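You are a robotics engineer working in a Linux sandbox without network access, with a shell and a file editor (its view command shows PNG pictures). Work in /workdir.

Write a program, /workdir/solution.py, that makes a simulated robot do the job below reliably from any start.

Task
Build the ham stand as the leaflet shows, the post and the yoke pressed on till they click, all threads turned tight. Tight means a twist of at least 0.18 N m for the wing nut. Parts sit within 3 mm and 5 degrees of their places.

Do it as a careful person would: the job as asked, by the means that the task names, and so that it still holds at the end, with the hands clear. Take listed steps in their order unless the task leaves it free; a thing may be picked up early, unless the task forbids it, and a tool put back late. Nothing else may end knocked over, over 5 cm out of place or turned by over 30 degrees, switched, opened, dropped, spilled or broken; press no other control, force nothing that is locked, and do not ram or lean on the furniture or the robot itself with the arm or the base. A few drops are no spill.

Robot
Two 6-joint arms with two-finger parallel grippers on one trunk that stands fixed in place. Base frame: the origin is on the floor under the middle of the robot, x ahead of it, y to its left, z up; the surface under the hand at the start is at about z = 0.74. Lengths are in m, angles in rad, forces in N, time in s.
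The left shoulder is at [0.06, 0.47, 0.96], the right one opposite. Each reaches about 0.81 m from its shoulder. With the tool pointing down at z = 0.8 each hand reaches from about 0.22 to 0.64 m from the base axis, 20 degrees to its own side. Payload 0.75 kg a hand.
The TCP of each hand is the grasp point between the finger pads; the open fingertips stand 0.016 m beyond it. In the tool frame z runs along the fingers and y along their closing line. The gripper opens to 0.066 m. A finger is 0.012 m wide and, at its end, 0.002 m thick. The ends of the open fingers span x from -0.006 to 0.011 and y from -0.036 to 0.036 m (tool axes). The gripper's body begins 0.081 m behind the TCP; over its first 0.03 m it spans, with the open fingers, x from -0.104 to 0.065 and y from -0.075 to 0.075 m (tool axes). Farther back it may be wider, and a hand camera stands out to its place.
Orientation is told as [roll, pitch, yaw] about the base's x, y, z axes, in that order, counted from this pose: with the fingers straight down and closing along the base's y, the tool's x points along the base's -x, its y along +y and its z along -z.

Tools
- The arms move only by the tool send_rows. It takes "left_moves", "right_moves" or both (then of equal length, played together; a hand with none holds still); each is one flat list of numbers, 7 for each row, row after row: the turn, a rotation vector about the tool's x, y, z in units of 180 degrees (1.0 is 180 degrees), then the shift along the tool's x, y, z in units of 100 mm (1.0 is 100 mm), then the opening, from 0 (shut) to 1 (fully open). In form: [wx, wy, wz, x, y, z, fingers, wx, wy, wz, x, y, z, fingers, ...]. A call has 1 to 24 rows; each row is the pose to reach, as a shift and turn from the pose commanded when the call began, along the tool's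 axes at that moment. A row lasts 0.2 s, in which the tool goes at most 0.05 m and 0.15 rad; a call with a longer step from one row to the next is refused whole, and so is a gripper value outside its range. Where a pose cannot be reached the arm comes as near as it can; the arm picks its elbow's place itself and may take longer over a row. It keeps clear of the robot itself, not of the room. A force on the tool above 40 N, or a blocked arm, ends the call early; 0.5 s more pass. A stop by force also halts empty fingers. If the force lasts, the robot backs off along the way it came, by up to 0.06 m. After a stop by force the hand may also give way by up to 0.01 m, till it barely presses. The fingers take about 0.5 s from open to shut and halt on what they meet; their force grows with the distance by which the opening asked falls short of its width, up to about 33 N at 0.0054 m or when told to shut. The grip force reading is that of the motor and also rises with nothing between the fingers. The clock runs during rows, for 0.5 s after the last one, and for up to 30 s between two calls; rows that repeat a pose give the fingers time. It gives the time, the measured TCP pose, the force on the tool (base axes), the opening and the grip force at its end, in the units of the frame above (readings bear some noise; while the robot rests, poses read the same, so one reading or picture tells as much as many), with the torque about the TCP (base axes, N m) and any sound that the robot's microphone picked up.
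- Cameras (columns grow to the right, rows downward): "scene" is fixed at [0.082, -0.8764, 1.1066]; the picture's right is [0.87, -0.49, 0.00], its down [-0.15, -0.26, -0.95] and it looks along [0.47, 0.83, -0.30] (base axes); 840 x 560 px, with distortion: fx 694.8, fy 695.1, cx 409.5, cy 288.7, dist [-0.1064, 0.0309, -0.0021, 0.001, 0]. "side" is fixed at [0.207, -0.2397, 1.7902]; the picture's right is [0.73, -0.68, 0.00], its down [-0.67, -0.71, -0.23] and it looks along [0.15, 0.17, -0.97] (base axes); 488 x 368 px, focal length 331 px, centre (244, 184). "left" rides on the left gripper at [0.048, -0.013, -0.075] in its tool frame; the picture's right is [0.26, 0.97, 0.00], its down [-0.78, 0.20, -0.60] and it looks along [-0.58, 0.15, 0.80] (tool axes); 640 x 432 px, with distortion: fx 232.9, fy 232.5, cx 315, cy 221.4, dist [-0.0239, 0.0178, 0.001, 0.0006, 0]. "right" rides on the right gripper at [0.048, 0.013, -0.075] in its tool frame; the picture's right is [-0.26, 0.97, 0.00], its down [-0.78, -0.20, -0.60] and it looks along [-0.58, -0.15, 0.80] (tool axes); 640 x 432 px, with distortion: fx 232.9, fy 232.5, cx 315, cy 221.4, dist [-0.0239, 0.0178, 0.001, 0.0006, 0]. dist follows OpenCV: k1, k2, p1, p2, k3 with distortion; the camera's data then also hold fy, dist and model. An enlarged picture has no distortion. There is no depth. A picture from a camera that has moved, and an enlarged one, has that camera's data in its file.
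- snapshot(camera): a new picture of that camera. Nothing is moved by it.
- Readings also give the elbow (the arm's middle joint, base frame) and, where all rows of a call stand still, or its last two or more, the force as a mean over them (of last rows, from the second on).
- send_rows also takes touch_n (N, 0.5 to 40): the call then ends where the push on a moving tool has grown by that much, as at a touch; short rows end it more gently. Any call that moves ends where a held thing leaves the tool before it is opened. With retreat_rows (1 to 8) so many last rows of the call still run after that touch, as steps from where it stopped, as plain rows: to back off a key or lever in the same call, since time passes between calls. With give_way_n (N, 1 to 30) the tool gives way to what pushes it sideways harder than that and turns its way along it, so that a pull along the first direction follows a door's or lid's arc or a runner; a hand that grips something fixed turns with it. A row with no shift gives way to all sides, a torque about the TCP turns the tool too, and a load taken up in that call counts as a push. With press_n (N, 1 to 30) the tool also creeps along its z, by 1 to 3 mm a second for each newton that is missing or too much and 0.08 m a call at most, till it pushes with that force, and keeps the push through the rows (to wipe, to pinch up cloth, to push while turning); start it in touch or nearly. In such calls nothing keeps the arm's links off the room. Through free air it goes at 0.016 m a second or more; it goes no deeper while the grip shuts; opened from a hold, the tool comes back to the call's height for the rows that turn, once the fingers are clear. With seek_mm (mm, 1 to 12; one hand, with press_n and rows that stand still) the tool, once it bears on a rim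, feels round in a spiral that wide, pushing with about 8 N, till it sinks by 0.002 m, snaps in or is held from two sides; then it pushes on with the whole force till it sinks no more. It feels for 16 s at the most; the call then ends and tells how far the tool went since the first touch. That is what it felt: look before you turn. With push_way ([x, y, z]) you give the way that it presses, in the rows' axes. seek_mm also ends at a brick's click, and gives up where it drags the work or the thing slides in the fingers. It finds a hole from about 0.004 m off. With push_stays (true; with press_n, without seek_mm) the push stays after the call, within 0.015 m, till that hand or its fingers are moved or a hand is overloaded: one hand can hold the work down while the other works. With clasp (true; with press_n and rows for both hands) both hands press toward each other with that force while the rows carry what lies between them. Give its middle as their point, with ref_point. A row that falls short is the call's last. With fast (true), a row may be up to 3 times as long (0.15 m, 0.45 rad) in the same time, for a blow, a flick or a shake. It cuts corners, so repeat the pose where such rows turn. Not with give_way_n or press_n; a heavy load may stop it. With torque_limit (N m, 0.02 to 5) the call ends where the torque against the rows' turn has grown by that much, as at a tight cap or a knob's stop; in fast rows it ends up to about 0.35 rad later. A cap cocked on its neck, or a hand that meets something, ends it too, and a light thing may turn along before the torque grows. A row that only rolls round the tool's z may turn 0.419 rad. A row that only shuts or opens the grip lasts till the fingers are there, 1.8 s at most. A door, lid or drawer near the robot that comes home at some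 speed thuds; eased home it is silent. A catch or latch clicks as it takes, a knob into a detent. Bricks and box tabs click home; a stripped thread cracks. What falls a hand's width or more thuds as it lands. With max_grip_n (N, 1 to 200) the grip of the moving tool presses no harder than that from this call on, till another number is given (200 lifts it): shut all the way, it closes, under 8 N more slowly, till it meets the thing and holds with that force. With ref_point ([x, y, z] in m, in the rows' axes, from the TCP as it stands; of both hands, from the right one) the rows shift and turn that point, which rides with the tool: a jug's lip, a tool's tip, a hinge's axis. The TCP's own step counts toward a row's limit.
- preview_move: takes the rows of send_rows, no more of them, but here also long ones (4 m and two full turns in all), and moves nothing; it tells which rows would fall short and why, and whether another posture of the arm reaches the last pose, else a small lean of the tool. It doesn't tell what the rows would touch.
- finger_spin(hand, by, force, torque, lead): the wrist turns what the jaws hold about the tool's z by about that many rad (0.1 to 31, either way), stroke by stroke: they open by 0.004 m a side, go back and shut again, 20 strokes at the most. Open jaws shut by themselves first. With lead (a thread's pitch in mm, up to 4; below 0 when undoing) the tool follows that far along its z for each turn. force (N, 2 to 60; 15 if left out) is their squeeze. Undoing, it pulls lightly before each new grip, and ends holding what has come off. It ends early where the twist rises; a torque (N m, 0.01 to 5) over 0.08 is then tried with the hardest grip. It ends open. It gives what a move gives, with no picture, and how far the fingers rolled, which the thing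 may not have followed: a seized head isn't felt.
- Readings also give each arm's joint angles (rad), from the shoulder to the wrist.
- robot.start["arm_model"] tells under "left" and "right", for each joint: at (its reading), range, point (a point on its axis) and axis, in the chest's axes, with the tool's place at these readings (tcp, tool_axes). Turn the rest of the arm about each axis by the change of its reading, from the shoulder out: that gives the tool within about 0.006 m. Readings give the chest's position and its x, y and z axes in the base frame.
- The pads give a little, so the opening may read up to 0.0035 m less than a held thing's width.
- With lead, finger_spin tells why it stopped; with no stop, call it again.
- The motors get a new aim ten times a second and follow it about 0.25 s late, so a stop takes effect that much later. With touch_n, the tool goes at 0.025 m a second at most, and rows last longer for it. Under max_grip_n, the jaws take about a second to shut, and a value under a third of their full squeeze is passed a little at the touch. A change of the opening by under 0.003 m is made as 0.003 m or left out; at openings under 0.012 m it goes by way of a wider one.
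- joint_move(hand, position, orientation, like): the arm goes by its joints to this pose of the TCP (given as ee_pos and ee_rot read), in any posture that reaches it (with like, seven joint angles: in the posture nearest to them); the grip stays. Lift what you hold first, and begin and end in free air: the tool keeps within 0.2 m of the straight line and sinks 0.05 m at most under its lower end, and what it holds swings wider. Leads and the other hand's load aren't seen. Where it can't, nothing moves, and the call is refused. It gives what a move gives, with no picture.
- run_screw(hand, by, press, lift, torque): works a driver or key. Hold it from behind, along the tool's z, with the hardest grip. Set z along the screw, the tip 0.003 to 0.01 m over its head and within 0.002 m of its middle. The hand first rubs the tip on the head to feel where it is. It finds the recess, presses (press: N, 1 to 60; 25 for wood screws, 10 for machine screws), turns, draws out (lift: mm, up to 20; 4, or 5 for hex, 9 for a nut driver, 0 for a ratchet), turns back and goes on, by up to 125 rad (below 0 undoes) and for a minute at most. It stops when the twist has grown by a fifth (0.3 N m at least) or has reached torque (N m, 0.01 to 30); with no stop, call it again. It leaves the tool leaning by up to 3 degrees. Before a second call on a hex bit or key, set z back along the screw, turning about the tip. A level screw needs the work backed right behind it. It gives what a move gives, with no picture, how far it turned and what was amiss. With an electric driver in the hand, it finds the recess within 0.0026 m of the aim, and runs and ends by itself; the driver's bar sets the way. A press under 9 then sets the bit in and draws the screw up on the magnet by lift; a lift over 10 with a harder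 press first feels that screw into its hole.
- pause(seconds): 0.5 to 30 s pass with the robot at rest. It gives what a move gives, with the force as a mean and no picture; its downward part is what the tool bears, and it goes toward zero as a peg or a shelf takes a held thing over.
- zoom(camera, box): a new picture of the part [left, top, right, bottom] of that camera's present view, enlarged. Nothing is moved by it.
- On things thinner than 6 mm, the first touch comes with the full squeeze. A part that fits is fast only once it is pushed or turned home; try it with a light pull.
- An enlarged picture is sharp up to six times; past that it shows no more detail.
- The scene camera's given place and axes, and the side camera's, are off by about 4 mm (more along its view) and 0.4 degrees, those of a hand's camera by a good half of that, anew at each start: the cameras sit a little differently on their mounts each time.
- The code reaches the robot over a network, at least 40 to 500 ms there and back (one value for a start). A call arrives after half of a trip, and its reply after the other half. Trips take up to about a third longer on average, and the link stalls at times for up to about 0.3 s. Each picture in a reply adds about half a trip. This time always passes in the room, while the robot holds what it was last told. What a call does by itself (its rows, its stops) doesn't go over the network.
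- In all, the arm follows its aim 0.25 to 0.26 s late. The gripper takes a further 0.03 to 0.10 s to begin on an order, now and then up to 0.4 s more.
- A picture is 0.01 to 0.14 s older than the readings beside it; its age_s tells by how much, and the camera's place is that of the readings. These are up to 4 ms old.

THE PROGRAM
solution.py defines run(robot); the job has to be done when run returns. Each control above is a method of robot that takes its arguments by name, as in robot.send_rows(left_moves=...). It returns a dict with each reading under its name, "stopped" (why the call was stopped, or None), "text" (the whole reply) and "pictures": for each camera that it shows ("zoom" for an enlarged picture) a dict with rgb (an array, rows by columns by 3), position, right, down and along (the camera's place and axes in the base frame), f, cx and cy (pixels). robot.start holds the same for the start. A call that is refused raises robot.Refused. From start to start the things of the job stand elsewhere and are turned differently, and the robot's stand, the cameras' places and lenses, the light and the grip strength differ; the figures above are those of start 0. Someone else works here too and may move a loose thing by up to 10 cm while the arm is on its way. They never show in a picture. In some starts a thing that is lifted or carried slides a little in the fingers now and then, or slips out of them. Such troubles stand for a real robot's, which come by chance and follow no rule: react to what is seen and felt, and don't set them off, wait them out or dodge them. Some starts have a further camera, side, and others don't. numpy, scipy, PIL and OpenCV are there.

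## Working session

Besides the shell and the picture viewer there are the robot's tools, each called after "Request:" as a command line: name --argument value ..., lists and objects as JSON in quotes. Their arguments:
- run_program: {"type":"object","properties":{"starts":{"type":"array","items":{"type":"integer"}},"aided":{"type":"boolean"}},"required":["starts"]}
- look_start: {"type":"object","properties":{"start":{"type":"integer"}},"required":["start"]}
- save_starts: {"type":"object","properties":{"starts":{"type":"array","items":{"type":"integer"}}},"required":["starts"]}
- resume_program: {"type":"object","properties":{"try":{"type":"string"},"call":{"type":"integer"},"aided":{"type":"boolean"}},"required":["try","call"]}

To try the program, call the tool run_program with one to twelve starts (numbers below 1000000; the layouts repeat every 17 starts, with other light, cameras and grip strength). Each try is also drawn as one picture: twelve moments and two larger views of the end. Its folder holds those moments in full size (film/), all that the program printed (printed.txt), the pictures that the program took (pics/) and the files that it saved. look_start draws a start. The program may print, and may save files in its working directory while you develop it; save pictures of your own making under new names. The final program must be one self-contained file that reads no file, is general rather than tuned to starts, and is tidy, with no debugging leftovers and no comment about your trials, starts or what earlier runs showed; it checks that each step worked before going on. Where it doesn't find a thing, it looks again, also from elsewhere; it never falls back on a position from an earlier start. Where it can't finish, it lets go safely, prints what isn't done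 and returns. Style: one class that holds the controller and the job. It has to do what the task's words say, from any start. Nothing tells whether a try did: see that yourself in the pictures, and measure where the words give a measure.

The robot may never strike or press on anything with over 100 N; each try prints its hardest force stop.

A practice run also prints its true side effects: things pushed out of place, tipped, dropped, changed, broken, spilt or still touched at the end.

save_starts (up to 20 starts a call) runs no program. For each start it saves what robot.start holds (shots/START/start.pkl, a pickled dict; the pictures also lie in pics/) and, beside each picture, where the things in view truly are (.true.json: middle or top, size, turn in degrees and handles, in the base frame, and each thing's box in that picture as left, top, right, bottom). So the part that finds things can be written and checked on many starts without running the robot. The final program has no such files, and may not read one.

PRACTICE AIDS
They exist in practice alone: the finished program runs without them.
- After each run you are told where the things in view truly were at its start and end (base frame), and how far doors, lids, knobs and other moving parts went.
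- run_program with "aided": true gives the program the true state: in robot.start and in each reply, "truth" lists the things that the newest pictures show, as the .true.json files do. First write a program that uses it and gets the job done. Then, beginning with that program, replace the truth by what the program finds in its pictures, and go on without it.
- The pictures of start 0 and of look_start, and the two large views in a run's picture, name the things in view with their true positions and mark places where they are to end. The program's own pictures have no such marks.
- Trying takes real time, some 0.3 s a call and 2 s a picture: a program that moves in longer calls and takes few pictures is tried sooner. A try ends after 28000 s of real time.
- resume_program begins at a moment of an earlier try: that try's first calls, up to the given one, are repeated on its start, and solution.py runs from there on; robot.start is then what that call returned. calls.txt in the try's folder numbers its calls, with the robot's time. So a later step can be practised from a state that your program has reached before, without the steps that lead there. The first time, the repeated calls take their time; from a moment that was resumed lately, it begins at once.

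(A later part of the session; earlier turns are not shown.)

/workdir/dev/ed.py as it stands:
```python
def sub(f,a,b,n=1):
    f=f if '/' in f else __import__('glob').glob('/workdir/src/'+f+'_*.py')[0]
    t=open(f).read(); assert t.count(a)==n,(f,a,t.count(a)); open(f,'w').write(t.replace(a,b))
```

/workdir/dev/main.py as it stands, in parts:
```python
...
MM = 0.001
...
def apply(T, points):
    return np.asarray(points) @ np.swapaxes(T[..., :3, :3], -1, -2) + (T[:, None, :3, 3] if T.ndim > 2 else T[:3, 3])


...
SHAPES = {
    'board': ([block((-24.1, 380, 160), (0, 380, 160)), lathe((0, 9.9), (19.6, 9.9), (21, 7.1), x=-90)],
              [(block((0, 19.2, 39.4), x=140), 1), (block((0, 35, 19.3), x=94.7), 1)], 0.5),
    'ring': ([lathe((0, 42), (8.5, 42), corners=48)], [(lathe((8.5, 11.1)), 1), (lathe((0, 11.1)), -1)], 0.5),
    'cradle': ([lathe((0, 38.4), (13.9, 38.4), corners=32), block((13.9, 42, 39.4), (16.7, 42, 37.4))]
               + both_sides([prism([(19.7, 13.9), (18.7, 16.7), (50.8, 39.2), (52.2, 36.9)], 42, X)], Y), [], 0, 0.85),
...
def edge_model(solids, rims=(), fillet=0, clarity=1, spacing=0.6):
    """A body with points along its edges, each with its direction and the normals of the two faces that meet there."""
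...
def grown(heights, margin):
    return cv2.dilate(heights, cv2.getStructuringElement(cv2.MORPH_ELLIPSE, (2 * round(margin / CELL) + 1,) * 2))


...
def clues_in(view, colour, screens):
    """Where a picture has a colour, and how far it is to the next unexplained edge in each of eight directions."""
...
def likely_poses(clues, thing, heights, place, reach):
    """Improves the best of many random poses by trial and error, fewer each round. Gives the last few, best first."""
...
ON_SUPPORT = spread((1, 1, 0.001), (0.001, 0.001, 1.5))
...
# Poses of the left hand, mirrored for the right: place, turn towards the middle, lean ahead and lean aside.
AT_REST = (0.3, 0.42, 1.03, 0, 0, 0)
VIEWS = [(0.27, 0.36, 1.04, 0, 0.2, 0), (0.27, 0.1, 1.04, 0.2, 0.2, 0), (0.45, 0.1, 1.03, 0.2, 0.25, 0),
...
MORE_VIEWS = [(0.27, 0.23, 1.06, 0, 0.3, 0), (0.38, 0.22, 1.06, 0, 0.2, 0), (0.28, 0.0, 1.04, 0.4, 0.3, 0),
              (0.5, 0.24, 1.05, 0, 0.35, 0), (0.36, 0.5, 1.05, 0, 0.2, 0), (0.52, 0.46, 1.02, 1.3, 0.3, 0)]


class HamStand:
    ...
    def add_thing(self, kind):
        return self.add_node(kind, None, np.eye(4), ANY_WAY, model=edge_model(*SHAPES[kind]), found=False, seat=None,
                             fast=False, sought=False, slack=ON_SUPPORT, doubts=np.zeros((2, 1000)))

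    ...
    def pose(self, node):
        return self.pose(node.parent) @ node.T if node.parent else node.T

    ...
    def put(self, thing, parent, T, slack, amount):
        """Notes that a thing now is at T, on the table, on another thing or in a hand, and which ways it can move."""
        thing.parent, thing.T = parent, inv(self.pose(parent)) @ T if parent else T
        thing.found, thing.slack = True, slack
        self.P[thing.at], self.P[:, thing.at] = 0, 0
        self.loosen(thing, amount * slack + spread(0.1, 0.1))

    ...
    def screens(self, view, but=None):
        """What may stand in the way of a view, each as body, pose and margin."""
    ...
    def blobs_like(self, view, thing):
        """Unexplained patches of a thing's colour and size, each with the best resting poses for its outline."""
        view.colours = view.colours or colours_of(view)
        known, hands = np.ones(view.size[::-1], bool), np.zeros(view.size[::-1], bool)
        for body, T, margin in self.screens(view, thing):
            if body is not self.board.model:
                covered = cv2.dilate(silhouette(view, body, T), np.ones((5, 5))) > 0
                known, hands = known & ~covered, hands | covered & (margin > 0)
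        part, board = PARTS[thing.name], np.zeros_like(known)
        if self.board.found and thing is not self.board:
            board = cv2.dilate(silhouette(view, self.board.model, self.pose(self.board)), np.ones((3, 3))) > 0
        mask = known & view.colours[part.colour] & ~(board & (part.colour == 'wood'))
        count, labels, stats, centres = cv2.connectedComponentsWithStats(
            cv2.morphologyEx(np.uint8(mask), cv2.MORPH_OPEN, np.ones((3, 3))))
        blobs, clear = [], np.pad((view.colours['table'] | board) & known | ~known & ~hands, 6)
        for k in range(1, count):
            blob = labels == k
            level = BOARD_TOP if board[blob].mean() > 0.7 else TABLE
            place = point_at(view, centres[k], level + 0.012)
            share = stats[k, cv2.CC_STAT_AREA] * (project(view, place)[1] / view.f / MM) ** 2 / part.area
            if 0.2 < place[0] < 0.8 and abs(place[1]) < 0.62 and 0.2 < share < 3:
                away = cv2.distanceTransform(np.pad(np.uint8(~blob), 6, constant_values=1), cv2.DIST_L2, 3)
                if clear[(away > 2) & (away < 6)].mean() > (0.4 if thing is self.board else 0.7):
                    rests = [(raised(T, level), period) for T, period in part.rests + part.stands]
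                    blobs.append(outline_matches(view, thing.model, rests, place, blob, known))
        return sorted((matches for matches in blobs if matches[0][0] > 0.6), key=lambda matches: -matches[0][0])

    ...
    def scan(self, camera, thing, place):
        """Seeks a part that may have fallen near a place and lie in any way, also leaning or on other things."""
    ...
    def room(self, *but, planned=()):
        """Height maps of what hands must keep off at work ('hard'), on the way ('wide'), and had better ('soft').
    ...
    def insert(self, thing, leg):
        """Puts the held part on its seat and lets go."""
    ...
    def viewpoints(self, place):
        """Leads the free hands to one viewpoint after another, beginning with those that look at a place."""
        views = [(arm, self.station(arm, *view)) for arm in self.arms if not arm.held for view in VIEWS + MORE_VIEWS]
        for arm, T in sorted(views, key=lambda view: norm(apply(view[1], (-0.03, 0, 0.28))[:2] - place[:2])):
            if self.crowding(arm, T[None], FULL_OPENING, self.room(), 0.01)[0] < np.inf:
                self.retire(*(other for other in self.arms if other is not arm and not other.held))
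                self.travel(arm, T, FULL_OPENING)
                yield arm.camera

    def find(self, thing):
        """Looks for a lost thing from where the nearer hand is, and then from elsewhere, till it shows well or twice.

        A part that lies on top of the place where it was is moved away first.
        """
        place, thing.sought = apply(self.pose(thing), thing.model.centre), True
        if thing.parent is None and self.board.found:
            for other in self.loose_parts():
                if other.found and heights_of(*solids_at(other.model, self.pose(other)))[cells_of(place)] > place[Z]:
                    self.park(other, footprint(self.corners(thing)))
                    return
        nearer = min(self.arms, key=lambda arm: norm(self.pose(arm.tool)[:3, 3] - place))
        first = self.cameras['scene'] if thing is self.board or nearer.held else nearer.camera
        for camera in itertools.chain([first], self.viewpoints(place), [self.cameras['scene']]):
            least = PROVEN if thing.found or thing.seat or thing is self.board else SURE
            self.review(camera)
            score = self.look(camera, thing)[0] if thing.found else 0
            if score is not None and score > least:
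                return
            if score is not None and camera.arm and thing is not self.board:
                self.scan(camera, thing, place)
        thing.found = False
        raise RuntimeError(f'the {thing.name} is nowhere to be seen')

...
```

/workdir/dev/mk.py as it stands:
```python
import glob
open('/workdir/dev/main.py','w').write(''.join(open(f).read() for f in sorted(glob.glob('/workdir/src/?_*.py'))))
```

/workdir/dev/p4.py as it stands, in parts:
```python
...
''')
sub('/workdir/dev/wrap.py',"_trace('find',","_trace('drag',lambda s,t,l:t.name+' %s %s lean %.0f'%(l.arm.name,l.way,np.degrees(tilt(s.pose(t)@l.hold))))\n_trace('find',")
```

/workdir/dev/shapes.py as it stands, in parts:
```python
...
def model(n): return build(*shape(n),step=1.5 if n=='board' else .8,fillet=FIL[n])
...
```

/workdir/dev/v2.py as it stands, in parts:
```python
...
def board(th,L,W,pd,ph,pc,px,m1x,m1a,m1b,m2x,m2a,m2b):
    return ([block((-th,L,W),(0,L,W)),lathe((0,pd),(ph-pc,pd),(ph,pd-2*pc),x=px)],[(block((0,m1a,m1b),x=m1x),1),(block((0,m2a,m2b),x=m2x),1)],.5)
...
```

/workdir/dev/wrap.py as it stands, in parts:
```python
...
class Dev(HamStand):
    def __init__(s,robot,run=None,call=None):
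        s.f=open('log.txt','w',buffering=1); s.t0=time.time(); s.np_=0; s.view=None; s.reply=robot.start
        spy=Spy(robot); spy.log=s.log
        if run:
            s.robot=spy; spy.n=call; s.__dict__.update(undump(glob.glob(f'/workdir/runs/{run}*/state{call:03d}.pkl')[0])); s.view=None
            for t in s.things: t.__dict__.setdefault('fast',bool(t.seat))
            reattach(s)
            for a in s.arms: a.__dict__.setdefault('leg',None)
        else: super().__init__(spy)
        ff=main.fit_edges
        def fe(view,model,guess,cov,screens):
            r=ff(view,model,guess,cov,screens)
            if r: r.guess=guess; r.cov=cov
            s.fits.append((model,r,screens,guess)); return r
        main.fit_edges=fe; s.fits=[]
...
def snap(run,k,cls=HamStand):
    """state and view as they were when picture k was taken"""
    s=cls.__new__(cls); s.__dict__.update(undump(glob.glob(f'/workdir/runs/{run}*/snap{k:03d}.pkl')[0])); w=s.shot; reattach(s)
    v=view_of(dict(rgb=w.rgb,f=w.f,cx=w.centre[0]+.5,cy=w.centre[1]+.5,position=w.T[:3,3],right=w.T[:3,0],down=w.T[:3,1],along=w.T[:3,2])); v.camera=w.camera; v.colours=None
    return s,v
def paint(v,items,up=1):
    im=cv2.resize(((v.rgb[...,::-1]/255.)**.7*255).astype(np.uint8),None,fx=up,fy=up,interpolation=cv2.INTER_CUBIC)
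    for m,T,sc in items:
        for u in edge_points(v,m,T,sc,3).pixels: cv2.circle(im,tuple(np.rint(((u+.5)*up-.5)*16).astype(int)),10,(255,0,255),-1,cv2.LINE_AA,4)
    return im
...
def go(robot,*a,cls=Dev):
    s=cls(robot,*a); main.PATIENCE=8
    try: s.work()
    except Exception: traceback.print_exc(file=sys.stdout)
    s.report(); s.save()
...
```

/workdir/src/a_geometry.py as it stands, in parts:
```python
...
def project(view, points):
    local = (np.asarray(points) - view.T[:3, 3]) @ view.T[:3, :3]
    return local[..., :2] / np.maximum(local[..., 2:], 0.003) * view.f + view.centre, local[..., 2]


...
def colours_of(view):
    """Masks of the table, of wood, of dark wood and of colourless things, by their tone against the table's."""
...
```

View /workdir/pics/a.png

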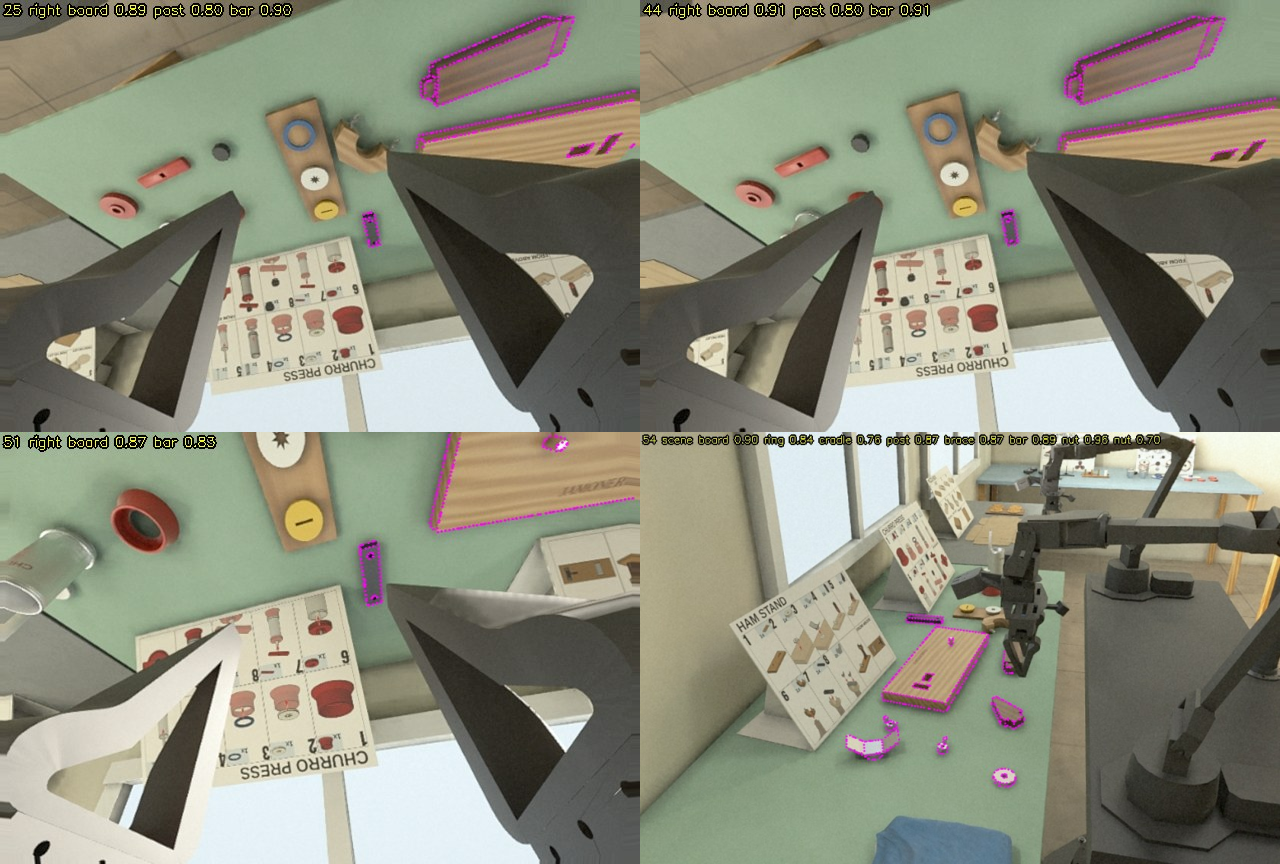

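```bash
cd /workdir; cat src/b_parts.py
```

```text
# ---------------------------------------------------------------- the parts and how they can be held

BOARD_TOP = TABLE + 28 * MM
PIN, MORTISE = np.array([-90.0, 0, 0]), np.array([140.0, 0, 0])
UPRIGHT, X_UP, Y_UP, Y_DOWN = np.eye(4), turn(Y, -np.pi / 2), turn(X, np.pi / 2), turn(X, -np.pi / 2)
ALONG_Y, ALONG_X, ALL_ROUND = (turn(Z, np.radians(a)) for a in ([0, 180], [90, 270], np.arange(0, 360, 15)))
FINGERTIP = 17.5
FINGER_END = np.array([3.7, 0, FINGERTIP])
PALM_BODY, FOREARM_BODY = body_of(PALM), body_of(FOREARM)
FINGER_SKIN, PALM_SKIN, FOREARM_SKIN = skin_of(finger_solids(0), 7), skin_of(PALM, 18), skin_of(FOREARM, 40)
HAND_SKIN = np.r_[FINGER_SKIN, PALM_SKIN]
HAND_SPREAD = np.r_[np.sign(FINGER_SKIN) * [0, 0.5, 0], 0 * PALM_SKIN]
HAND_MARGIN = 0.7 * MM + 0.06 * (FINGERTIP * MM - HAND_SKIN[:, 2]).clip(0, 0.15)


def hand_points(gaps):
    return HAND_SKIN + HAND_SPREAD * np.asarray(gaps)[..., None, None]


def resting(kind, *turns):
    """Poses of a part on a level face at height nought, each with the degrees after which its outline repeats."""
    corners = np.concatenate(SHAPES[kind][0]) * MM
    return [(raised(R, -apply(R, corners)[:, 2].min()), period) for R, period in turns]


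def grasps_at(point, closings, width, leans, best=None, cost=0.0, inset=5.0, aside=3.7, low=False, play=12, rolls=(0,)):
    """Grasps of a point, leaning about the closing line; leans above nought put the camera on top.

    'best' is the lean for seating the part, if the grasp serves for that. The point lies 'inset' behind the
    fingertips; with 'low' it gives the height of their lowest corner instead. 'rolls' tilt the closing line.
    """
    grasps = []
    for closing, lean, roll in itertools.product(closings, leans, rolls):
        R = closing @ DOWN @ turn(Y, np.radians(lean)) @ turn(X, np.radians(roll))
        opening = min(FULL_OPENING / MM, width + play)
        centre = np.add(point, low * abs(R[2, :3]) @ (inset, opening / 2, inset) * UP)
        T = shift(centre * MM) @ R @ shift(np.array([-aside, 0, inset - FINGERTIP]) * MM)
        grasps.append(Bag(T=T, width=width * MM, opening=opening * MM, cost=cost, rolled=roll != 0, dip=0.0,
                          seating=np.inf if best is None else ((lean - best) / 45) ** 2))
    return grasps


def far_grasps_at(point, closings, width, leans=(-20, 0, 20), **more):
    """Rolled grasps, which reach some centimetres farther; they only serve to fetch a part."""
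    return grasps_at(point, closings, width, leans, cost=3, rolls=(-15, 15), **more)


def wing_tip_grasps(falls):
    """Grasps across the wings of a fallen nut, nearly in their plane; they dip onto the table for the lower wing."""
    grasps = []
    for rest, _ in resting('nut', *((R, 360) for R in falls)):
        place = [*apply(rest, 15.5 * MM * UP)[:2] / MM, 0.9]
        closings = turn(Y, -0.75 * np.arcsin(rest[Z, X])) @ ALONG_X
        for grasp in grasps_at(place, closings, 39.4, SLIGHT, None, 5, low=True):
            grasp.T, grasp.dip = inv(rest) @ grasp.T, 3 * MM
            grasps.append(grasp)
    return grasps


def usable(grasps, solids, margin=2 * MM):
    """Those grasps, as arrays, at which the hand gets to the part and touches it with the fingertips only."""
    body, kept = body_of(solids), []
    for g in grasps:
        tests = [(backed(g.T, back), g.opening, margin) for back in (0, 0.015, 0.035)]
        for T, gap, least in tests + [(g.T, g.width + 4 * MM * g.rolled, -1.2 * MM)]:
            points = apply(T, hand_points(gap))
            points = points[norm(points - body.centre, axis=1) < body.radius + margin]
            if len(points) and distance_to(body, points).min() < least:
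                break
        else:
            kept.append(g)
    return Bag(**{key: np.array([vars(g)[key] for g in kept]) for key in vars(kept[0])})


def part_of(kind, colour, area, mass, rests, grasps, symmetries=ALONG_Y, stands=(), falls=(), tips=()):
    """Colour, area seen from above, mass, ways to lie and to be held.

    It can be stood for a moment in its 'stands', may land in its 'falls' and tips into a rest from its 'tips'.
    """
    stands, falls, tips = ([(R, 360) for R in turns] for turns in (stands, falls, tips))
    return Bag(colour=colour, area=area, mass=mass, rests=resting(kind, *rests), stands=resting(kind, *stands),
               falls=resting(kind, *falls), tips=resting(kind, *tips), symmetries=symmetries,
               grasps=usable(sum(grasps, []), SHAPES[kind][0]), skin=skin_of(SHAPES[kind][0], 9))


def turns(axis, *degrees):
    return list(turn(axis, np.radians(degrees)))


SLIGHT, ANY = range(-50, 41, 10), range(-140, 141, 10)
LYING, OVERTURNED = (-110, -90, -70, 70, 90, 110), (-150, -135, -120, -100, 100, 120, 135, 150)
HORNS = (-41.2, 41.2)
FALLEN_NUT = [R @ Y_UP for R in turns(Y, -23.5, 23.5)] + turns(X, 126, 180)
PARTS = {
    'board': Bag(colour='wood', area=60000, mass=0, rests=[(shift((BOARD_TOP - TABLE) * UP), 360)], stands=[]),
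    'ring': part_of('ring', 'plain', 1400, 0.02, [(UPRIGHT, 10)],
                    [grasps_at((0, 0, 1.8), ALONG_Y[:1], 42, SLIGHT, 0, low=True)], ALL_ROUND),
    'cradle': part_of('cradle', 'plain', 4400, 0.1, [(UPRIGHT, 180)],
                      [grasps_at((0, 0, 15.3), ALONG_X[:1], 42, SLIGHT, 0, inset=8)]
                      + [grasps_at((0, y, 28), ALONG_X[:1], 42, SLIGHT, None, 3, 8) for y in (-37, 37)]
                      + [far_grasps_at((0, 0, 13), ALONG_X[:1], 42, inset=8),
                         grasps_at((0, 0, 15.3), ALONG_X[:1], 42, OVERTURNED, None, 4),
                         grasps_at((10, 0, 8.3), [Y_UP], 16.7, (70, 90, 110), None, 4)],
                      falls=[X_UP, *turns(X, 180)], tips=turns(X, 85) + turns(Y, -50)),
    'post': part_of('post', 'dark', 8500, 0.17, [(X_UP, 360)],
                    [grasps_at((0, 0, z), ALONG_Y[:1], 50, ANY, None, cost, 7) for z, cost in ((70, 0.1), (45, 0.5))]
                    + [grasps_at((0, 0, z), ALONG_Y[:1], 50, range(55, 81, 5), 70, cost, 8)
                       for z, cost in ((60, 0.1), (75, 0), (90, 0.1), (110, 0.5))]
                    + [far_grasps_at((0, 0, 70), ALONG_Y[:1], 50, LYING, inset=2, play=16),
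                       grasps_at((0, 12, 70), ALONG_X[:1], 28, range(50, 131, 20), None, 4),
                       grasps_at((0, -12, 70), ALONG_X[:1], 28, range(-130, -49, 20), None, 4)],
                    falls=[Y_UP, UPRIGHT], tips=[R @ Y_UP for R in turns(Y, -38, 38)]),
    'brace': part_of('brace', 'dark', 4000, 0.06, [(Y_UP, 360), (Y_DOWN, 360)],
                     [grasps_at((0, 0, 7), ALONG_X, 56, ANY), grasps_at((-3, 0, -10), ALONG_X, 34.4, ANY, None, 3),
                      far_grasps_at((-3, 0, -10), ALONG_X, 34.4, LYING, inset=0)]
                     + [grasps_at((x, 0, z), ALONG_Y, 18, range(-50, 61, 10), 35, cost, 8)
                        for x, z, cost in ((2, 30, 0.1), (8, 45, 0), (14, 60, 0.2))]
                     + [grasps_at((x, 0, z), ALONG_Y, 18, leans, None, 4)
                        for x, z, leans in ((12, 14, OVERTURNED), (-6, 16, LYING))],
                     UPRIGHT[None], [UPRIGHT], turns(Y, 90, -123),
                     [R @ S for R in turns(X, -35, 35) for S in turns(Y, 90, -123)]),
    'yoke': part_of('yoke', 'wood', 4000, 0.1, [(X_UP, 360), (UPRIGHT, 180)],
                    [grasps_at((0, y, 41), ALONG_Y[:1], 29.5, ANY, None, 0.3, play=22) for y in HORNS]
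                    + [grasps_at((0, y, 41), ALONG_Y[:1], 29.5, range(50, 76, 5), 62, 0.3, play=22) for y in HORNS]
                    + [grasps_at((0, 0, 13), ALONG_X[:1], 32, SLIGHT, 0, 0, 7),
                       grasps_at((10, 0, 11.9), [Y_UP], 24, ANY, None, 1, play=16)]
                    + [far_grasps_at((0, y, 41), ALONG_Y[:1], 29.5, LYING, play=22) for y in HORNS]),
    'bar': part_of('bar', 'plain', 3000, 0.05, [(UPRIGHT, 180)],
                   [grasps_at((0, y, 2.5), ALONG_X[:1], 26, SLIGHT, 0, abs(y) / 40, low=True) for y in (-22, 0, 22)]
                   + [grasps_at((0, y, 2.5), ALONG_X[:1], 26, SLIGHT, None, 3, low=True) for y in (-45, 45)]
                   + [far_grasps_at((0, y, 1.6), ALONG_X[:1], 26, low=True) for y in (-30, 0, 30)]
                   + [grasps_at((6, y, 7), [Y_UP, Y_DOWN], 14, range(50, 131, 20), None, 4) for y in (-20, 20)],
                   falls=[X_UP], tips=turns(Y, -54, -126)),
    'nut': part_of('nut', 'plain', 500, 0.03, [(UPRIGHT, 180)],
                   [grasps_at((0, 0, 2.2), ALONG_Y[:1], 20, SLIGHT, None, 0.1, low=True),
                    grasps_at((0, 0, 2.2), turn(Z, np.radians([-25, 25])), 20, SLIGHT, None, 3, low=True),
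                    grasps_at((0, 0, 13), ALONG_X[:1], 39.4, SLIGHT, None, 4),
                    wing_tip_grasps(FALLEN_NUT),
                    far_grasps_at((0, 0, 1.6), ALONG_Y[:1], 20, low=True),
                    grasps_at((0, 0, 2.2), ALONG_Y[:1], 20, [0], 0, aside=1, low=True)],
                   falls=FALLEN_NUT + turns(X, 90), tips=turns(X, 30)),
}

# The board is slid by its pin and by the wall between its end and the outer mortise.
END_OF_BOARD = ([box(span, (-80, 80), (-26, 0)) for span in ((60, 130.5), (149.5, 190))]
                + both_sides([box((130, 150), (19.5, 80), (-26, 0))], Y))
HANDLES = [usable(grasps_at(PIN + (0, 0, 6), ALL_ROUND, 9.9, SLIGHT, low=True, play=22), SHAPES['board'][0]),
           usable(sum((grasps_at((169.8, y, -11), ALONG_X, 40.5, range(-50, 51, 10), cost=abs(y) / 40, low=True)
                       for y in (-8, -4, 0, 4, 8)), []), END_OF_BOARD, 3 * MM)]


def seat_of(kind, place, depth, play, sideways=0, fastening=None, holds=()):
    """Where a part goes on the board, how far it slides on, how loosely it sits and how far aside it comes down.

    A part that has to click or to be screwed tight has 'holds', the poses of the hand for that.
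    """
    return Bag(kind=kind, body=body_of(SHAPES[kind][0]), T=shift(place * MM), depth=depth * MM, play=spread(*play),
               fastening=fastening, sideways=np.array([-sideways * MM, 0, 0]), holds=np.array([g.T for g in holds]))


def presses_at(height):
    return grasps_at((0, 0, height), ALL_ROUND, 0, range(-20, 21, 10), inset=0)


FINGERTIPS_DOWN = np.array([g.T for g in grasps_at((0, 0, 0), ALL_ROUND, 0, range(-60, 51, 10), low=True, play=0)])
FIRM, SWIVELLING, ON_THREAD = (0.2, 0.15), (0.3, (0.2, 0.2, 1.5)), (0.25, (0.3, 0.3, 4))
HUB = grasps_at((0, 0, 4), ALONG_Y, 20, [0], inset=0, aside=0.5)
SEATS = [seat_of('ring', PIN, 21, SWIVELLING),
         seat_of('cradle', PIN + (0, 0, 8.7), 12.3, SWIVELLING),
         seat_of('post', MORTISE, 19.4, FIRM, fastening='click', holds=presses_at(155)),
         seat_of('brace', MORTISE - (42.3, 0, 0), 19.2, (0.3, 0.7), sideways=10),
         seat_of('yoke', MORTISE + (0, 0, 140), 15, FIRM, fastening='click', holds=presses_at(23)),
         seat_of('bar', MORTISE + (0, 0, 190), 22.2, (0.4, (0.2, 0.2, 0.6)), sideways=28),
         seat_of('nut', MORTISE + (0, -42, 204), 8.2, ON_THREAD, fastening='thread', holds=HUB),
         seat_of('nut', MORTISE + (0, 42, 204), 8.2, ON_THREAD, fastening='thread', holds=HUB)]
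PITCH, STARTED, ON_HUB, CLEAR_OF_WINGS = 1.25 * MM, 1.8 * MM, 18.5 * MM, 56 * MM
STROKE, TIGHT = np.pi / 2, 0.33


# ---------------------------------------------------------------- maps of the table

MAP_CORNER, MAP_SIZE, CELL = np.array([0.1, -0.72]), np.array([400, 720]), 2 * MM
LEVELS = TABLE + np.array([0, 12, 24, 40, 65, 100, 150, 220]) * MM
VOXELS = np.stack(np.meshgrid(*(MAP_CORNER[k] + CELL * np.arange(0.5, MAP_SIZE[k], 2) for k in (X, Y)), LEVELS,
                              indexing='ij'), -1).astype(np.float32)
NOWHERE = np.zeros(MAP_SIZE, np.uint8)


def cells_of(points):
    index = np.rint((points[..., :2] - MAP_CORNER) / CELL).astype(int).clip(0, MAP_SIZE - 1)
    return index[..., 0], index[..., 1]


def grown(heights, margin):
    return cv2.dilate(heights, cv2.getStructuringElement(cv2.MORPH_ELLIPSE, (2 * round(margin / CELL) + 1,) * 2))


def heights_of(*solids):
    """A map of the tops of convex solids on the table."""
    heights = np.full(MAP_SIZE, TABLE, np.float32)
    for V in sorted(solids, key=lambda V: V[:, 2].max()):
        cv2.fillConvexPoly(heights, cv2.convexHull(np.int32(np.c_[cells_of(V)[::-1]])), float(V[:, 2].max()))
    return heights


def footprint(*solids):
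    return np.uint8(heights_of(*solids) > TABLE + MM)


def solids_at(body, T):
    return [apply(T, V) for V in body.solids]


def between(A, B, count):
    """Frames on the straight way from A to B, without A."""
    return np.array([nudge(A, offset(A, B) * k / count) for k in range(1, count + 1)])


def cheapest_visits(cost, stay, at_goal):
    """Pose, arm and grasp at both ends of the legs (three at most) of the cheapest way from pose nought to a goal."""
    ahead, layers, visits, here = np.where(at_goal, stay, np.inf), [], [], 0
    for _ in range(3):
        onward = (cost + ahead[:, None, None]).min(0)
        layers.append((ahead, onward))
        ahead = np.where(at_goal, stay, (cost + onward).min((1, 2)) + stay)
    for ahead, onward in layers[::-1] if ahead[0] < np.inf else ():
        if not at_goal[here]:
            a, g = np.unravel_index((cost[here] + onward).argmin(), onward.shape)
            there = (cost[:, a, g] + ahead).argmin()
            visits, here = visits + [(here, a, g), (there, a, g)], there
    return visits


# ---------------------------------------------------------------- the search for a part that has fallen

def clues_in(view, colour, screens):
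    """Where a picture has a colour, and how far it is to the next unexplained edge in each of eight directions."""
    explained, unseen = np.zeros((2, *view.size[::-1]), np.uint8)
    for body, T, margin in screens:
        if margin > 0:
            unseen |= silhouette(view, body, T)
        else:
            pixels = edge_points(view, body, T, [screen for screen in screens if screen[1] is not T], 1).pixels
            explained[tuple(np.rint(pixels).astype(int).T[::-1])] = 1
    silent, colour = cv2.dilate(explained | unseen, np.ones((5, 5))) > 0, colours_of(view)[colour]
    level = cv2.blur(view.channels[..., 0], (7, 7))[..., None] + 25
    dx, dy = (cv2.Sobel(view.channels, cv2.CV_32F, *order) / level for order in ((1, 0), (0, 1)))
    edges = (cv2.Canny(np.int16(250 * dx), np.int16(250 * dy), 45, 80, L2gradient=True) > 0) & ~silent
    angle = np.arctan2(2 * (dx * dy).sum(2), (dx ** 2 - dy ** 2).sum(2)) / 2
    distance = np.array([cv2.distanceTransform(np.uint8(~edges | (abs(np.cos(angle - k * np.pi / 8)) > 0.35)),
                                               cv2.DIST_L2, 3) for k in range(8)])
    distance[:, silent] = np.nan
    near = cv2.dilate(np.uint8(colour & (distance.min(0) < 4)), np.ones((15, 15)))
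    return Bag(view=view, distance=distance, colour=np.where(unseen, 0.7, colour), near=near)


def look_up(image, pixels, *layer):
    """An image's values at some pixels; not a number outside of it."""
    index = np.rint(pixels).astype(int)
    inside = index.clip(0, np.array(image.shape[:-3:-1]) - 1)
    return np.where((index == inside).all(-1), image[(*layer, inside[..., 1], inside[..., 0])], np.nan)


def ratings(clues, model, poses, tolerance):
    """For many poses, how much of a model's edges meets the picture's, times the share of it that has its colour."""
    k = np.random.default_rng(0).permutation(len(model.points))[:250]
    inner = np.concatenate([0.5 * (V + V.mean(0))[::len(V) // 8 + 1] for V in model.solids])
    pixels, ahead, inner = (project(clues.view, apply(poses, points))[0]
                            for points in (model.points[k], model.points[k] + model.steps[k], inner))
    eyes, steps = apply(inv(poses), clues.view.T[None, :3, 3])[:, 0], ahead - pixels
    front_a, front_b = (eyes @ n[k].T > (model.points[k] * n[k]).sum(1) for n in (model.a, model.b))
    weight = norm(steps, axis=2) * np.where(front_a != front_b, 1, 0.5 * (front_a & model.crease[k]))
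    direction = np.rint(np.arctan2(steps[..., 1], steps[..., 0]) * 8 / np.pi).astype(int) % 8
    reward = np.nan_to_num(np.exp(-0.5 * (look_up(clues.distance, pixels, direction) / tolerance) ** 2) - 0.3)
    return (weight * reward).sum(1).clip(0) * np.nan_to_num(look_up(clues.colour, inner), nan=0.5).mean(1)


def jiggled(poses, centre, deviations, random):
    """Poses, shifted and turned at random about a point of their own."""
    steps = random.normal(size=(len(poses), 6)) * deviations * random.random((len(poses), 1))
    middles = apply(poses, centre[None])[:, 0]
    return frame(middles + steps[:, :3], Rotation.from_rotvec(steps[:, 3:]).as_matrix()) @ shift(-middles) @ poses


def strewn(clues, thing, heights, place, reach, random):
    """Random poses near a place and near some clue, level or leaning, on top of a map of heights or at its foot."""
    part, count = PARTS[thing.name], 400000
    spots = place + random.normal(size=(count, 3)) * reach * 0.1 ** random.random((count, 1))
    caps = random.choice([BOARD_TOP + 0.003, np.inf], count)
    spots[:, Z] = np.minimum(heights[cells_of(spots)], caps) + 0.01
    k = np.flatnonzero(look_up(clues.near, project(clues.view, spots)[0]) > 0)[:40000]
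    rests = random.choice([T[:3, :3] for T, _ in part.rests + part.stands + part.falls], len(k))
    poses = turn(Z, random.uniform(0, 2 * np.pi, len(k))) @ frame(-rests @ thing.model.centre, rests)
    poses = jiggled(poses, thing.model.centre, spread(0, (40, 40, 0)) * (random.random((len(k), 1)) < 0.5), random)
    poses = shift(spots[k]) @ poses
    points = apply(poses, part.skin[::len(part.skin) // 50 + 1])
    poses[:, Z, 3] += (np.minimum(heights[cells_of(points)], caps[k, None]) - points[..., Z]).max(1)
    return poses


def likely_poses(clues, thing, heights, place, reach):
    """Improves the best of many random poses by trial and error, fewer each round. Gives the last few, best first."""
    model, random = thing.model, np.random.default_rng()
    poses = strewn(clues, thing, heights, place, reach, random)
    if len(poses) < 256:
        return []
    pixel = np.median(project(clues.view, poses[:, :3, 3])[1]) / clues.view.f
    tolerance = max(0.09 * model.radius, 2.5 * pixel)
    marks = np.concatenate([ratings(clues, model, some, tolerance / pixel) for some in np.array_split(poses, 20)])
    for count in (256, 128, 64, 32, 24, 16, 12, 12):
        poses = poses[np.argsort(-marks)[:count]]
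        deviations = 2 * tolerance * np.r_[1, 1, 1, np.array([2, 2, 1]) / model.radius]
        trials = jiggled(np.tile(poses, (3000 // count, 1, 1)), model.centre, deviations, random)
        trials[:count], tolerance = poses, max(0.8 * tolerance, 1.5 * pixel)
        marks = ratings(clues, model, trials, tolerance / pixel).reshape(-1, count)
        poses, marks = trials.reshape(-1, count, 4, 4)[marks.argmax(0), np.arange(count)], marks.max(0)
    return list(poses[np.argsort(-marks)])


def lean_off(kind, T, rests):
    """The smallest turn that lays a part at some pose in one of some rests."""
    ups = np.array([rest[Z, :3] for rest, _ in rests]) @ PARTS[kind].symmetries[:, :3, :3]
    ups = ups.reshape(-1, 3) @ T[:3, :3].T
    up = ups[ups[:, Z].argmax()]
    axis = np.cross(up + (1e-12, 0, 0), UP)
    return axis / norm(axis) * np.arctan2(norm(axis), up[Z])


def levelled(view, thing, T, heights):
    """The pose that looks most like a given one among those in which a part lies level on something."""
    part, centre = PARTS[thing.name], thing.model.centre
    R = Rotation.from_rotvec(lean_off(thing.name, T, part.rests + part.stands + part.falls)).as_matrix() @ T[:3, :3]
    middle, height = apply(T, centre), -((thing.model.corners - centre) @ R[Z]).min()
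    level = min(TABLE, BOARD_TOP, heights[cells_of(middle)], key=lambda level: abs(middle[Z] - height - level))
    return frame(point_at(view, project(view, middle)[0], level + height) - R @ centre, R)
```

```bash
cd /workdir; grep -n "def colours_of" -A32 src/a_geometry.py; grep -n "def outline_matches" -A28 src/a_geometry.py; grep -n "def point_at" -A10 src/a_geometry.py; grep -n "sought" src/*.py
```

```text
464:def colours_of(view):
465-    """Masks of the table, of wood, of dark wood and of colourless things, by their tone against the table's."""
466-    logs = np.log(cv2.GaussianBlur(view.rgb.astype(np.float32), (0, 0), 0.7) + 4)
467-    tone = np.dstack([logs.mean(2), logs[..., 0] - logs[..., 1], logs[..., 1] - logs[..., 2]])
468-    pixels, depth = project(view, box(np.linspace(0.3, 0.66, 25), np.linspace(-0.6, 0.6, 80), (TABLE,)))
469-    samples = tone[tuple(np.int32(pixels[in_picture(view, pixels, depth)]).T[::-1])]
470-    samples = np.r_[samples[(samples[:, 0] > 3.5) & (samples[:, 1] < 0.05)], [TABLE_TONE]]
471-    green = samples[:, 2] - samples[:, 1]
472-    light, red, yellow = np.moveaxis(tone - np.median(samples[green > np.percentile(green, 90) - 0.12], 0), 2, 0)
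473-    wood = red > 0.28
474-    table = (red < 0.085) & (red > -0.12) & (yellow > -0.09) & (light > -1.2)
475-    return dict(table=table, wood=wood, dark=wood & (light + 2 * yellow < -0.15), plain=~table & ~wood)
476-
477-
478-def outline_matches(view, body, rests, place, blob, known):
479-    """Resting poses near a place, best first, rated by how well their outline covers a blob; 'known' pixels count."""
480-    scale = min(1.0, 28 * project(view, place)[1] / (view.f * body.radius))
481-    origin = project(view, place)[0] - 64 / scale
482-    window = Bag(T=view.T, f=view.f * scale, centre=(view.centre - origin) * scale, size=np.array([128, 128]))
483-    warp = np.c_[np.eye(2), -origin] * scale
484-    blob, known = (cv2.warpAffine(np.float32(mask), warp, (128, 128)) for mask in (blob, known))
485-    blob, known, matches = np.pad(blob, 16), np.pad(known, 16), []
486-    for rest, period in rests:
487-        for yaw in np.radians(np.arange(0, period, 10)):
488-            T = turn(Z, yaw) @ rest
489-            centre = apply(T, body.centre)
490-            T = shift(point_at(view, project(view, place)[0], centre[2]) - centre) @ T
491-            for _ in range(2):
492-                mask = np.float32(silhouette(window, body, T))
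493-                shared, seen = (cv2.matchTemplate(image, mask, cv2.TM_CCORR) for image in (blob, known))
494-                rating = 2 * shared / (seen + blob.sum() + 0.15 * (mask.sum() - seen) + 1)
495-                best = np.unravel_index(rating.argmax(), rating.shape)
496-                centre = apply(T, body.centre)
478:def outline_matches(view, body, rests, place, blob, known):
479-    """Resting poses near a place, best first, rated by how well their outline covers a blob; 'known' pixels count."""
480-    scale = min(1.0, 28 * project(view, place)[1] / (view.f * body.radius))
481-    origin = project(view, place)[0] - 64 / scale
482-    window = Bag(T=view.T, f=view.f * scale, centre=(view.centre - origin) * scale, size=np.array([128, 128]))
483-    warp = np.c_[np.eye(2), -origin] * scale
484-    blob, known = (cv2.warpAffine(np.float32(mask), warp, (128, 128)) for mask in (blob, known))
485-    blob, known, matches = np.pad(blob, 16), np.pad(known, 16), []
486-    for rest, period in rests:
487-        for yaw in np.radians(np.arange(0, period, 10)):
488-            T = turn(Z, yaw) @ rest
489-            centre = apply(T, body.centre)
490-            T = shift(point_at(view, project(view, place)[0], centre[2]) - centre) @ T
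491-            for _ in range(2):
492-                mask = np.float32(silhouette(window, body, T))
493-                shared, seen = (cv2.matchTemplate(image, mask, cv2.TM_CCORR) for image in (blob, known))
494-                rating = 2 * shared / (seen + blob.sum() + 0.15 * (mask.sum() - seen) + 1)
495-                best = np.unravel_index(rating.argmax(), rating.shape)
496-                centre = apply(T, body.centre)
497-                T = shift(point_at(window, project(window, centre)[0] + best[::-1] - 16, centre[2]) - centre) @ T
498-            matches.append((rating[best], T))
499-    return sorted(matches, key=lambda match: -match[0])
328:def point_at(view, pixel, height):
329-    ray = view.T[:3, :3] @ np.r_[(pixel - view.centre) / view.f, 1]
330-    return view.T[:3, 3] + ray * (height - view.T[2, 3]) / min(ray[2], -1e-3)
331-
332-
333-def in_picture(view, pixels, depth, border=3):
334-    return (depth > 0.02) & (pixels > border).all(-1) & (pixels < view.size - 1 - border).all(-1)
335-
336-
337-def silhouette(view, body, T):
338-    mask = np.zeros(view.size[::-1], np.uint8)
src/a_geometry.py:310:    """A picture without distortion, with the colour channels that edges are sought in."""
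src/c_state.py:72:                             fast=False, sought=False, slack=ON_SUPPORT, doubts=np.zeros((2, 1000)))
src/f_handle.py:31:        least, thing.sought = SEEN if thing.sought or thing.seat else SURE, False
src/f_handle.py:123:        thing.found, thing.sought = not self.lies_oddly(thing), True
src/g_job.py:36:        place, thing.sought = apply(self.pose(thing), thing.model.centre), True
src/g_job.py:134:        """Notes that a part has slipped out; if that was over its seat, it is first sought there."""
```

```bash
cd /workdir; cat > dev/y1.py <<'E'
from wrap import *
ims=[]
for k in (25,28,44,46):
    s,v=snap('047_start213',k); th=[t for t in s.things if t.name=='yoke'][0]
    col=colours_of(v); m=cv2.morphologyEx(np.uint8(col['wood']),cv2.MORPH_OPEN,np.ones((3,3)))
    im=paint(v,[]); im2=im.copy(); im2[m>0]=(255,0,255); im2[col['table']]=(0,120,0)
    c=project(v,np.array([.428,-.293,.75]))[0].round().astype(int); print(k,c)
    c=c.clip(100,[540,332])
    ims.append(np.vstack([cv2.resize(a[c[1]-100:c[1]+100,c[0]-100:c[0]+100],(320,320)) for a in (im,im2)]))
cv2.imwrite('/workdir/pics/a.png',np.hstack(ims))
E
cd dev; python3 y1.py
```

```text
25 [368 142]
28 [198 164]
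44 [367 142]
46 [198 164]
```

View /workdir/pics/a.png

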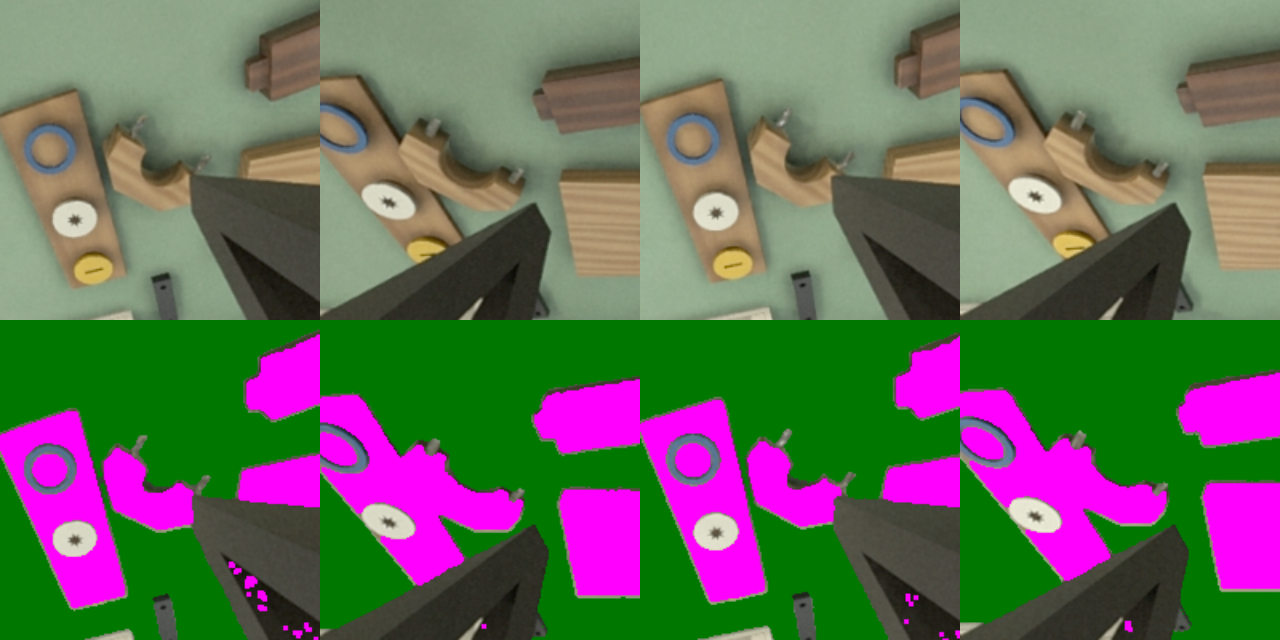

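```bash
cd /workdir/dev; cat > e1.py <<'E'
from ed import sub
sub('c',"""edge_model(*SHAPES[kind]), found=False, seat=None,
                             fast=False, sought=False, slack=ON_SUPPORT, doubts=np.zeros((2, 1000)))""","""edge_model(*SHAPES[kind]), found=False, seat=None,
                             fast=False, sought=False, ever_seen=False, slack=ON_SUPPORT, doubts=np.zeros((2, 1000)))""")
sub('c',"        thing.found, thing.slack = True, slack\n        self.P[thing.at]","        thing.found, thing.ever_seen, thing.slack = True, True, slack\n        self.P[thing.at]")
sub('c',"(0.4 if thing is self.board else 0.7)","(0.7 if part.colour == 'plain' else 0.4)")
sub('c',"AT_REST = (0.3","AT_REST = (0.3")
sub('c',"""(0.52, 0.46, 1.02, 1.3, 0.3, 0)]
""","""(0.52, 0.46, 1.02, 1.3, 0.3, 0)]
LOOKED_AT = (-0.03, 0, 0.28)
""")
sub('g',"apply(view[1], (-0.03, 0, 0.28))","apply(view[1], LOOKED_AT)")
sub('g',"if thing.parent is None and self.board.found:","if thing.ever_seen and thing.parent is None and self.board.found:")
sub('g',"self.scan(camera, thing, place)","self.scan(camera, thing, place if thing.ever_seen else apply(self.pose(camera.arm.tool), LOOKED_AT))")
sub('/workdir/dev/wrap.py',"    for t in s.things:\n        if t.parent is not None and t.parent","    for t in s.things:\n        t.__dict__.setdefault('ever_seen',s.pose(t)[2,3]>.1)\n        if t.parent is not None and t.parent")
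E
python3 e1.py && python3 mk.py; cat > y2.py <<'E'
from wrap import *
for k in (25,28,44,46):
    s,v=snap('047_start213',k); th=[t for t in s.things if t.name=='yoke'][0]
    v.T=s.pose(v.camera)
    print(k,[(round(float(m[0][0]),2),m[0][1][:2,3].round(2).tolist()) for m in s.blobs_like(v,th)])
    t=time.time(); heights=-grown(-s.room(th).heights,4*MM); place=apply(s.pose(v.camera.arm.tool),LOOKED_AT)
    P=likely_poses(clues_in(v,'wood',s.screens(v,th)),th,heights,place,.2); print('   ',place.round(2),[apply(T,th.model.centre).round(2).tolist() for T in P[:4]],round(time.time()-t))
E
python3 y2.py; awk 'length>120' main.py | wc -l; cat > ../solution.py <<'E'
import sys; sys.path.insert(0,'/workdir/dev')
import wrap
def run(robot): wrap.go(robot,'047_start213',54)
E
```

```text
25 [(0.87, [0.46, -0.32])]
    [ 0.36 -0.36  0.77] [[0.48, -0.03, 0.83], [0.52, 0.06, 0.79], [0.5, 0.02, 0.81], [0.51, 0.01, 0.82]] 3
28 []
    [ 0.35 -0.08  0.77] [[0.46, -0.11, 0.84], [0.46, -0.09, 0.83], [0.47, -0.07, 0.82], [0.49, -0.19, 0.8]] 4
44 [(0.87, [0.45, -0.32])]
    [ 0.35 -0.36  0.77] [[0.48, -0.05, 0.8], [0.47, 0.01, 0.81], [0.42, -0.3, 0.76], [0.42, -0.3, 0.76]] 3
46 [(0.81, [0.47, -0.62])]
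    [ 0.35 -0.08  0.77] [[0.43, -0.3, 0.75], [0.43, -0.3, 0.75], [0.49, -0.04, 0.82], [0.47, -0.06, 0.83]] 4
0
```

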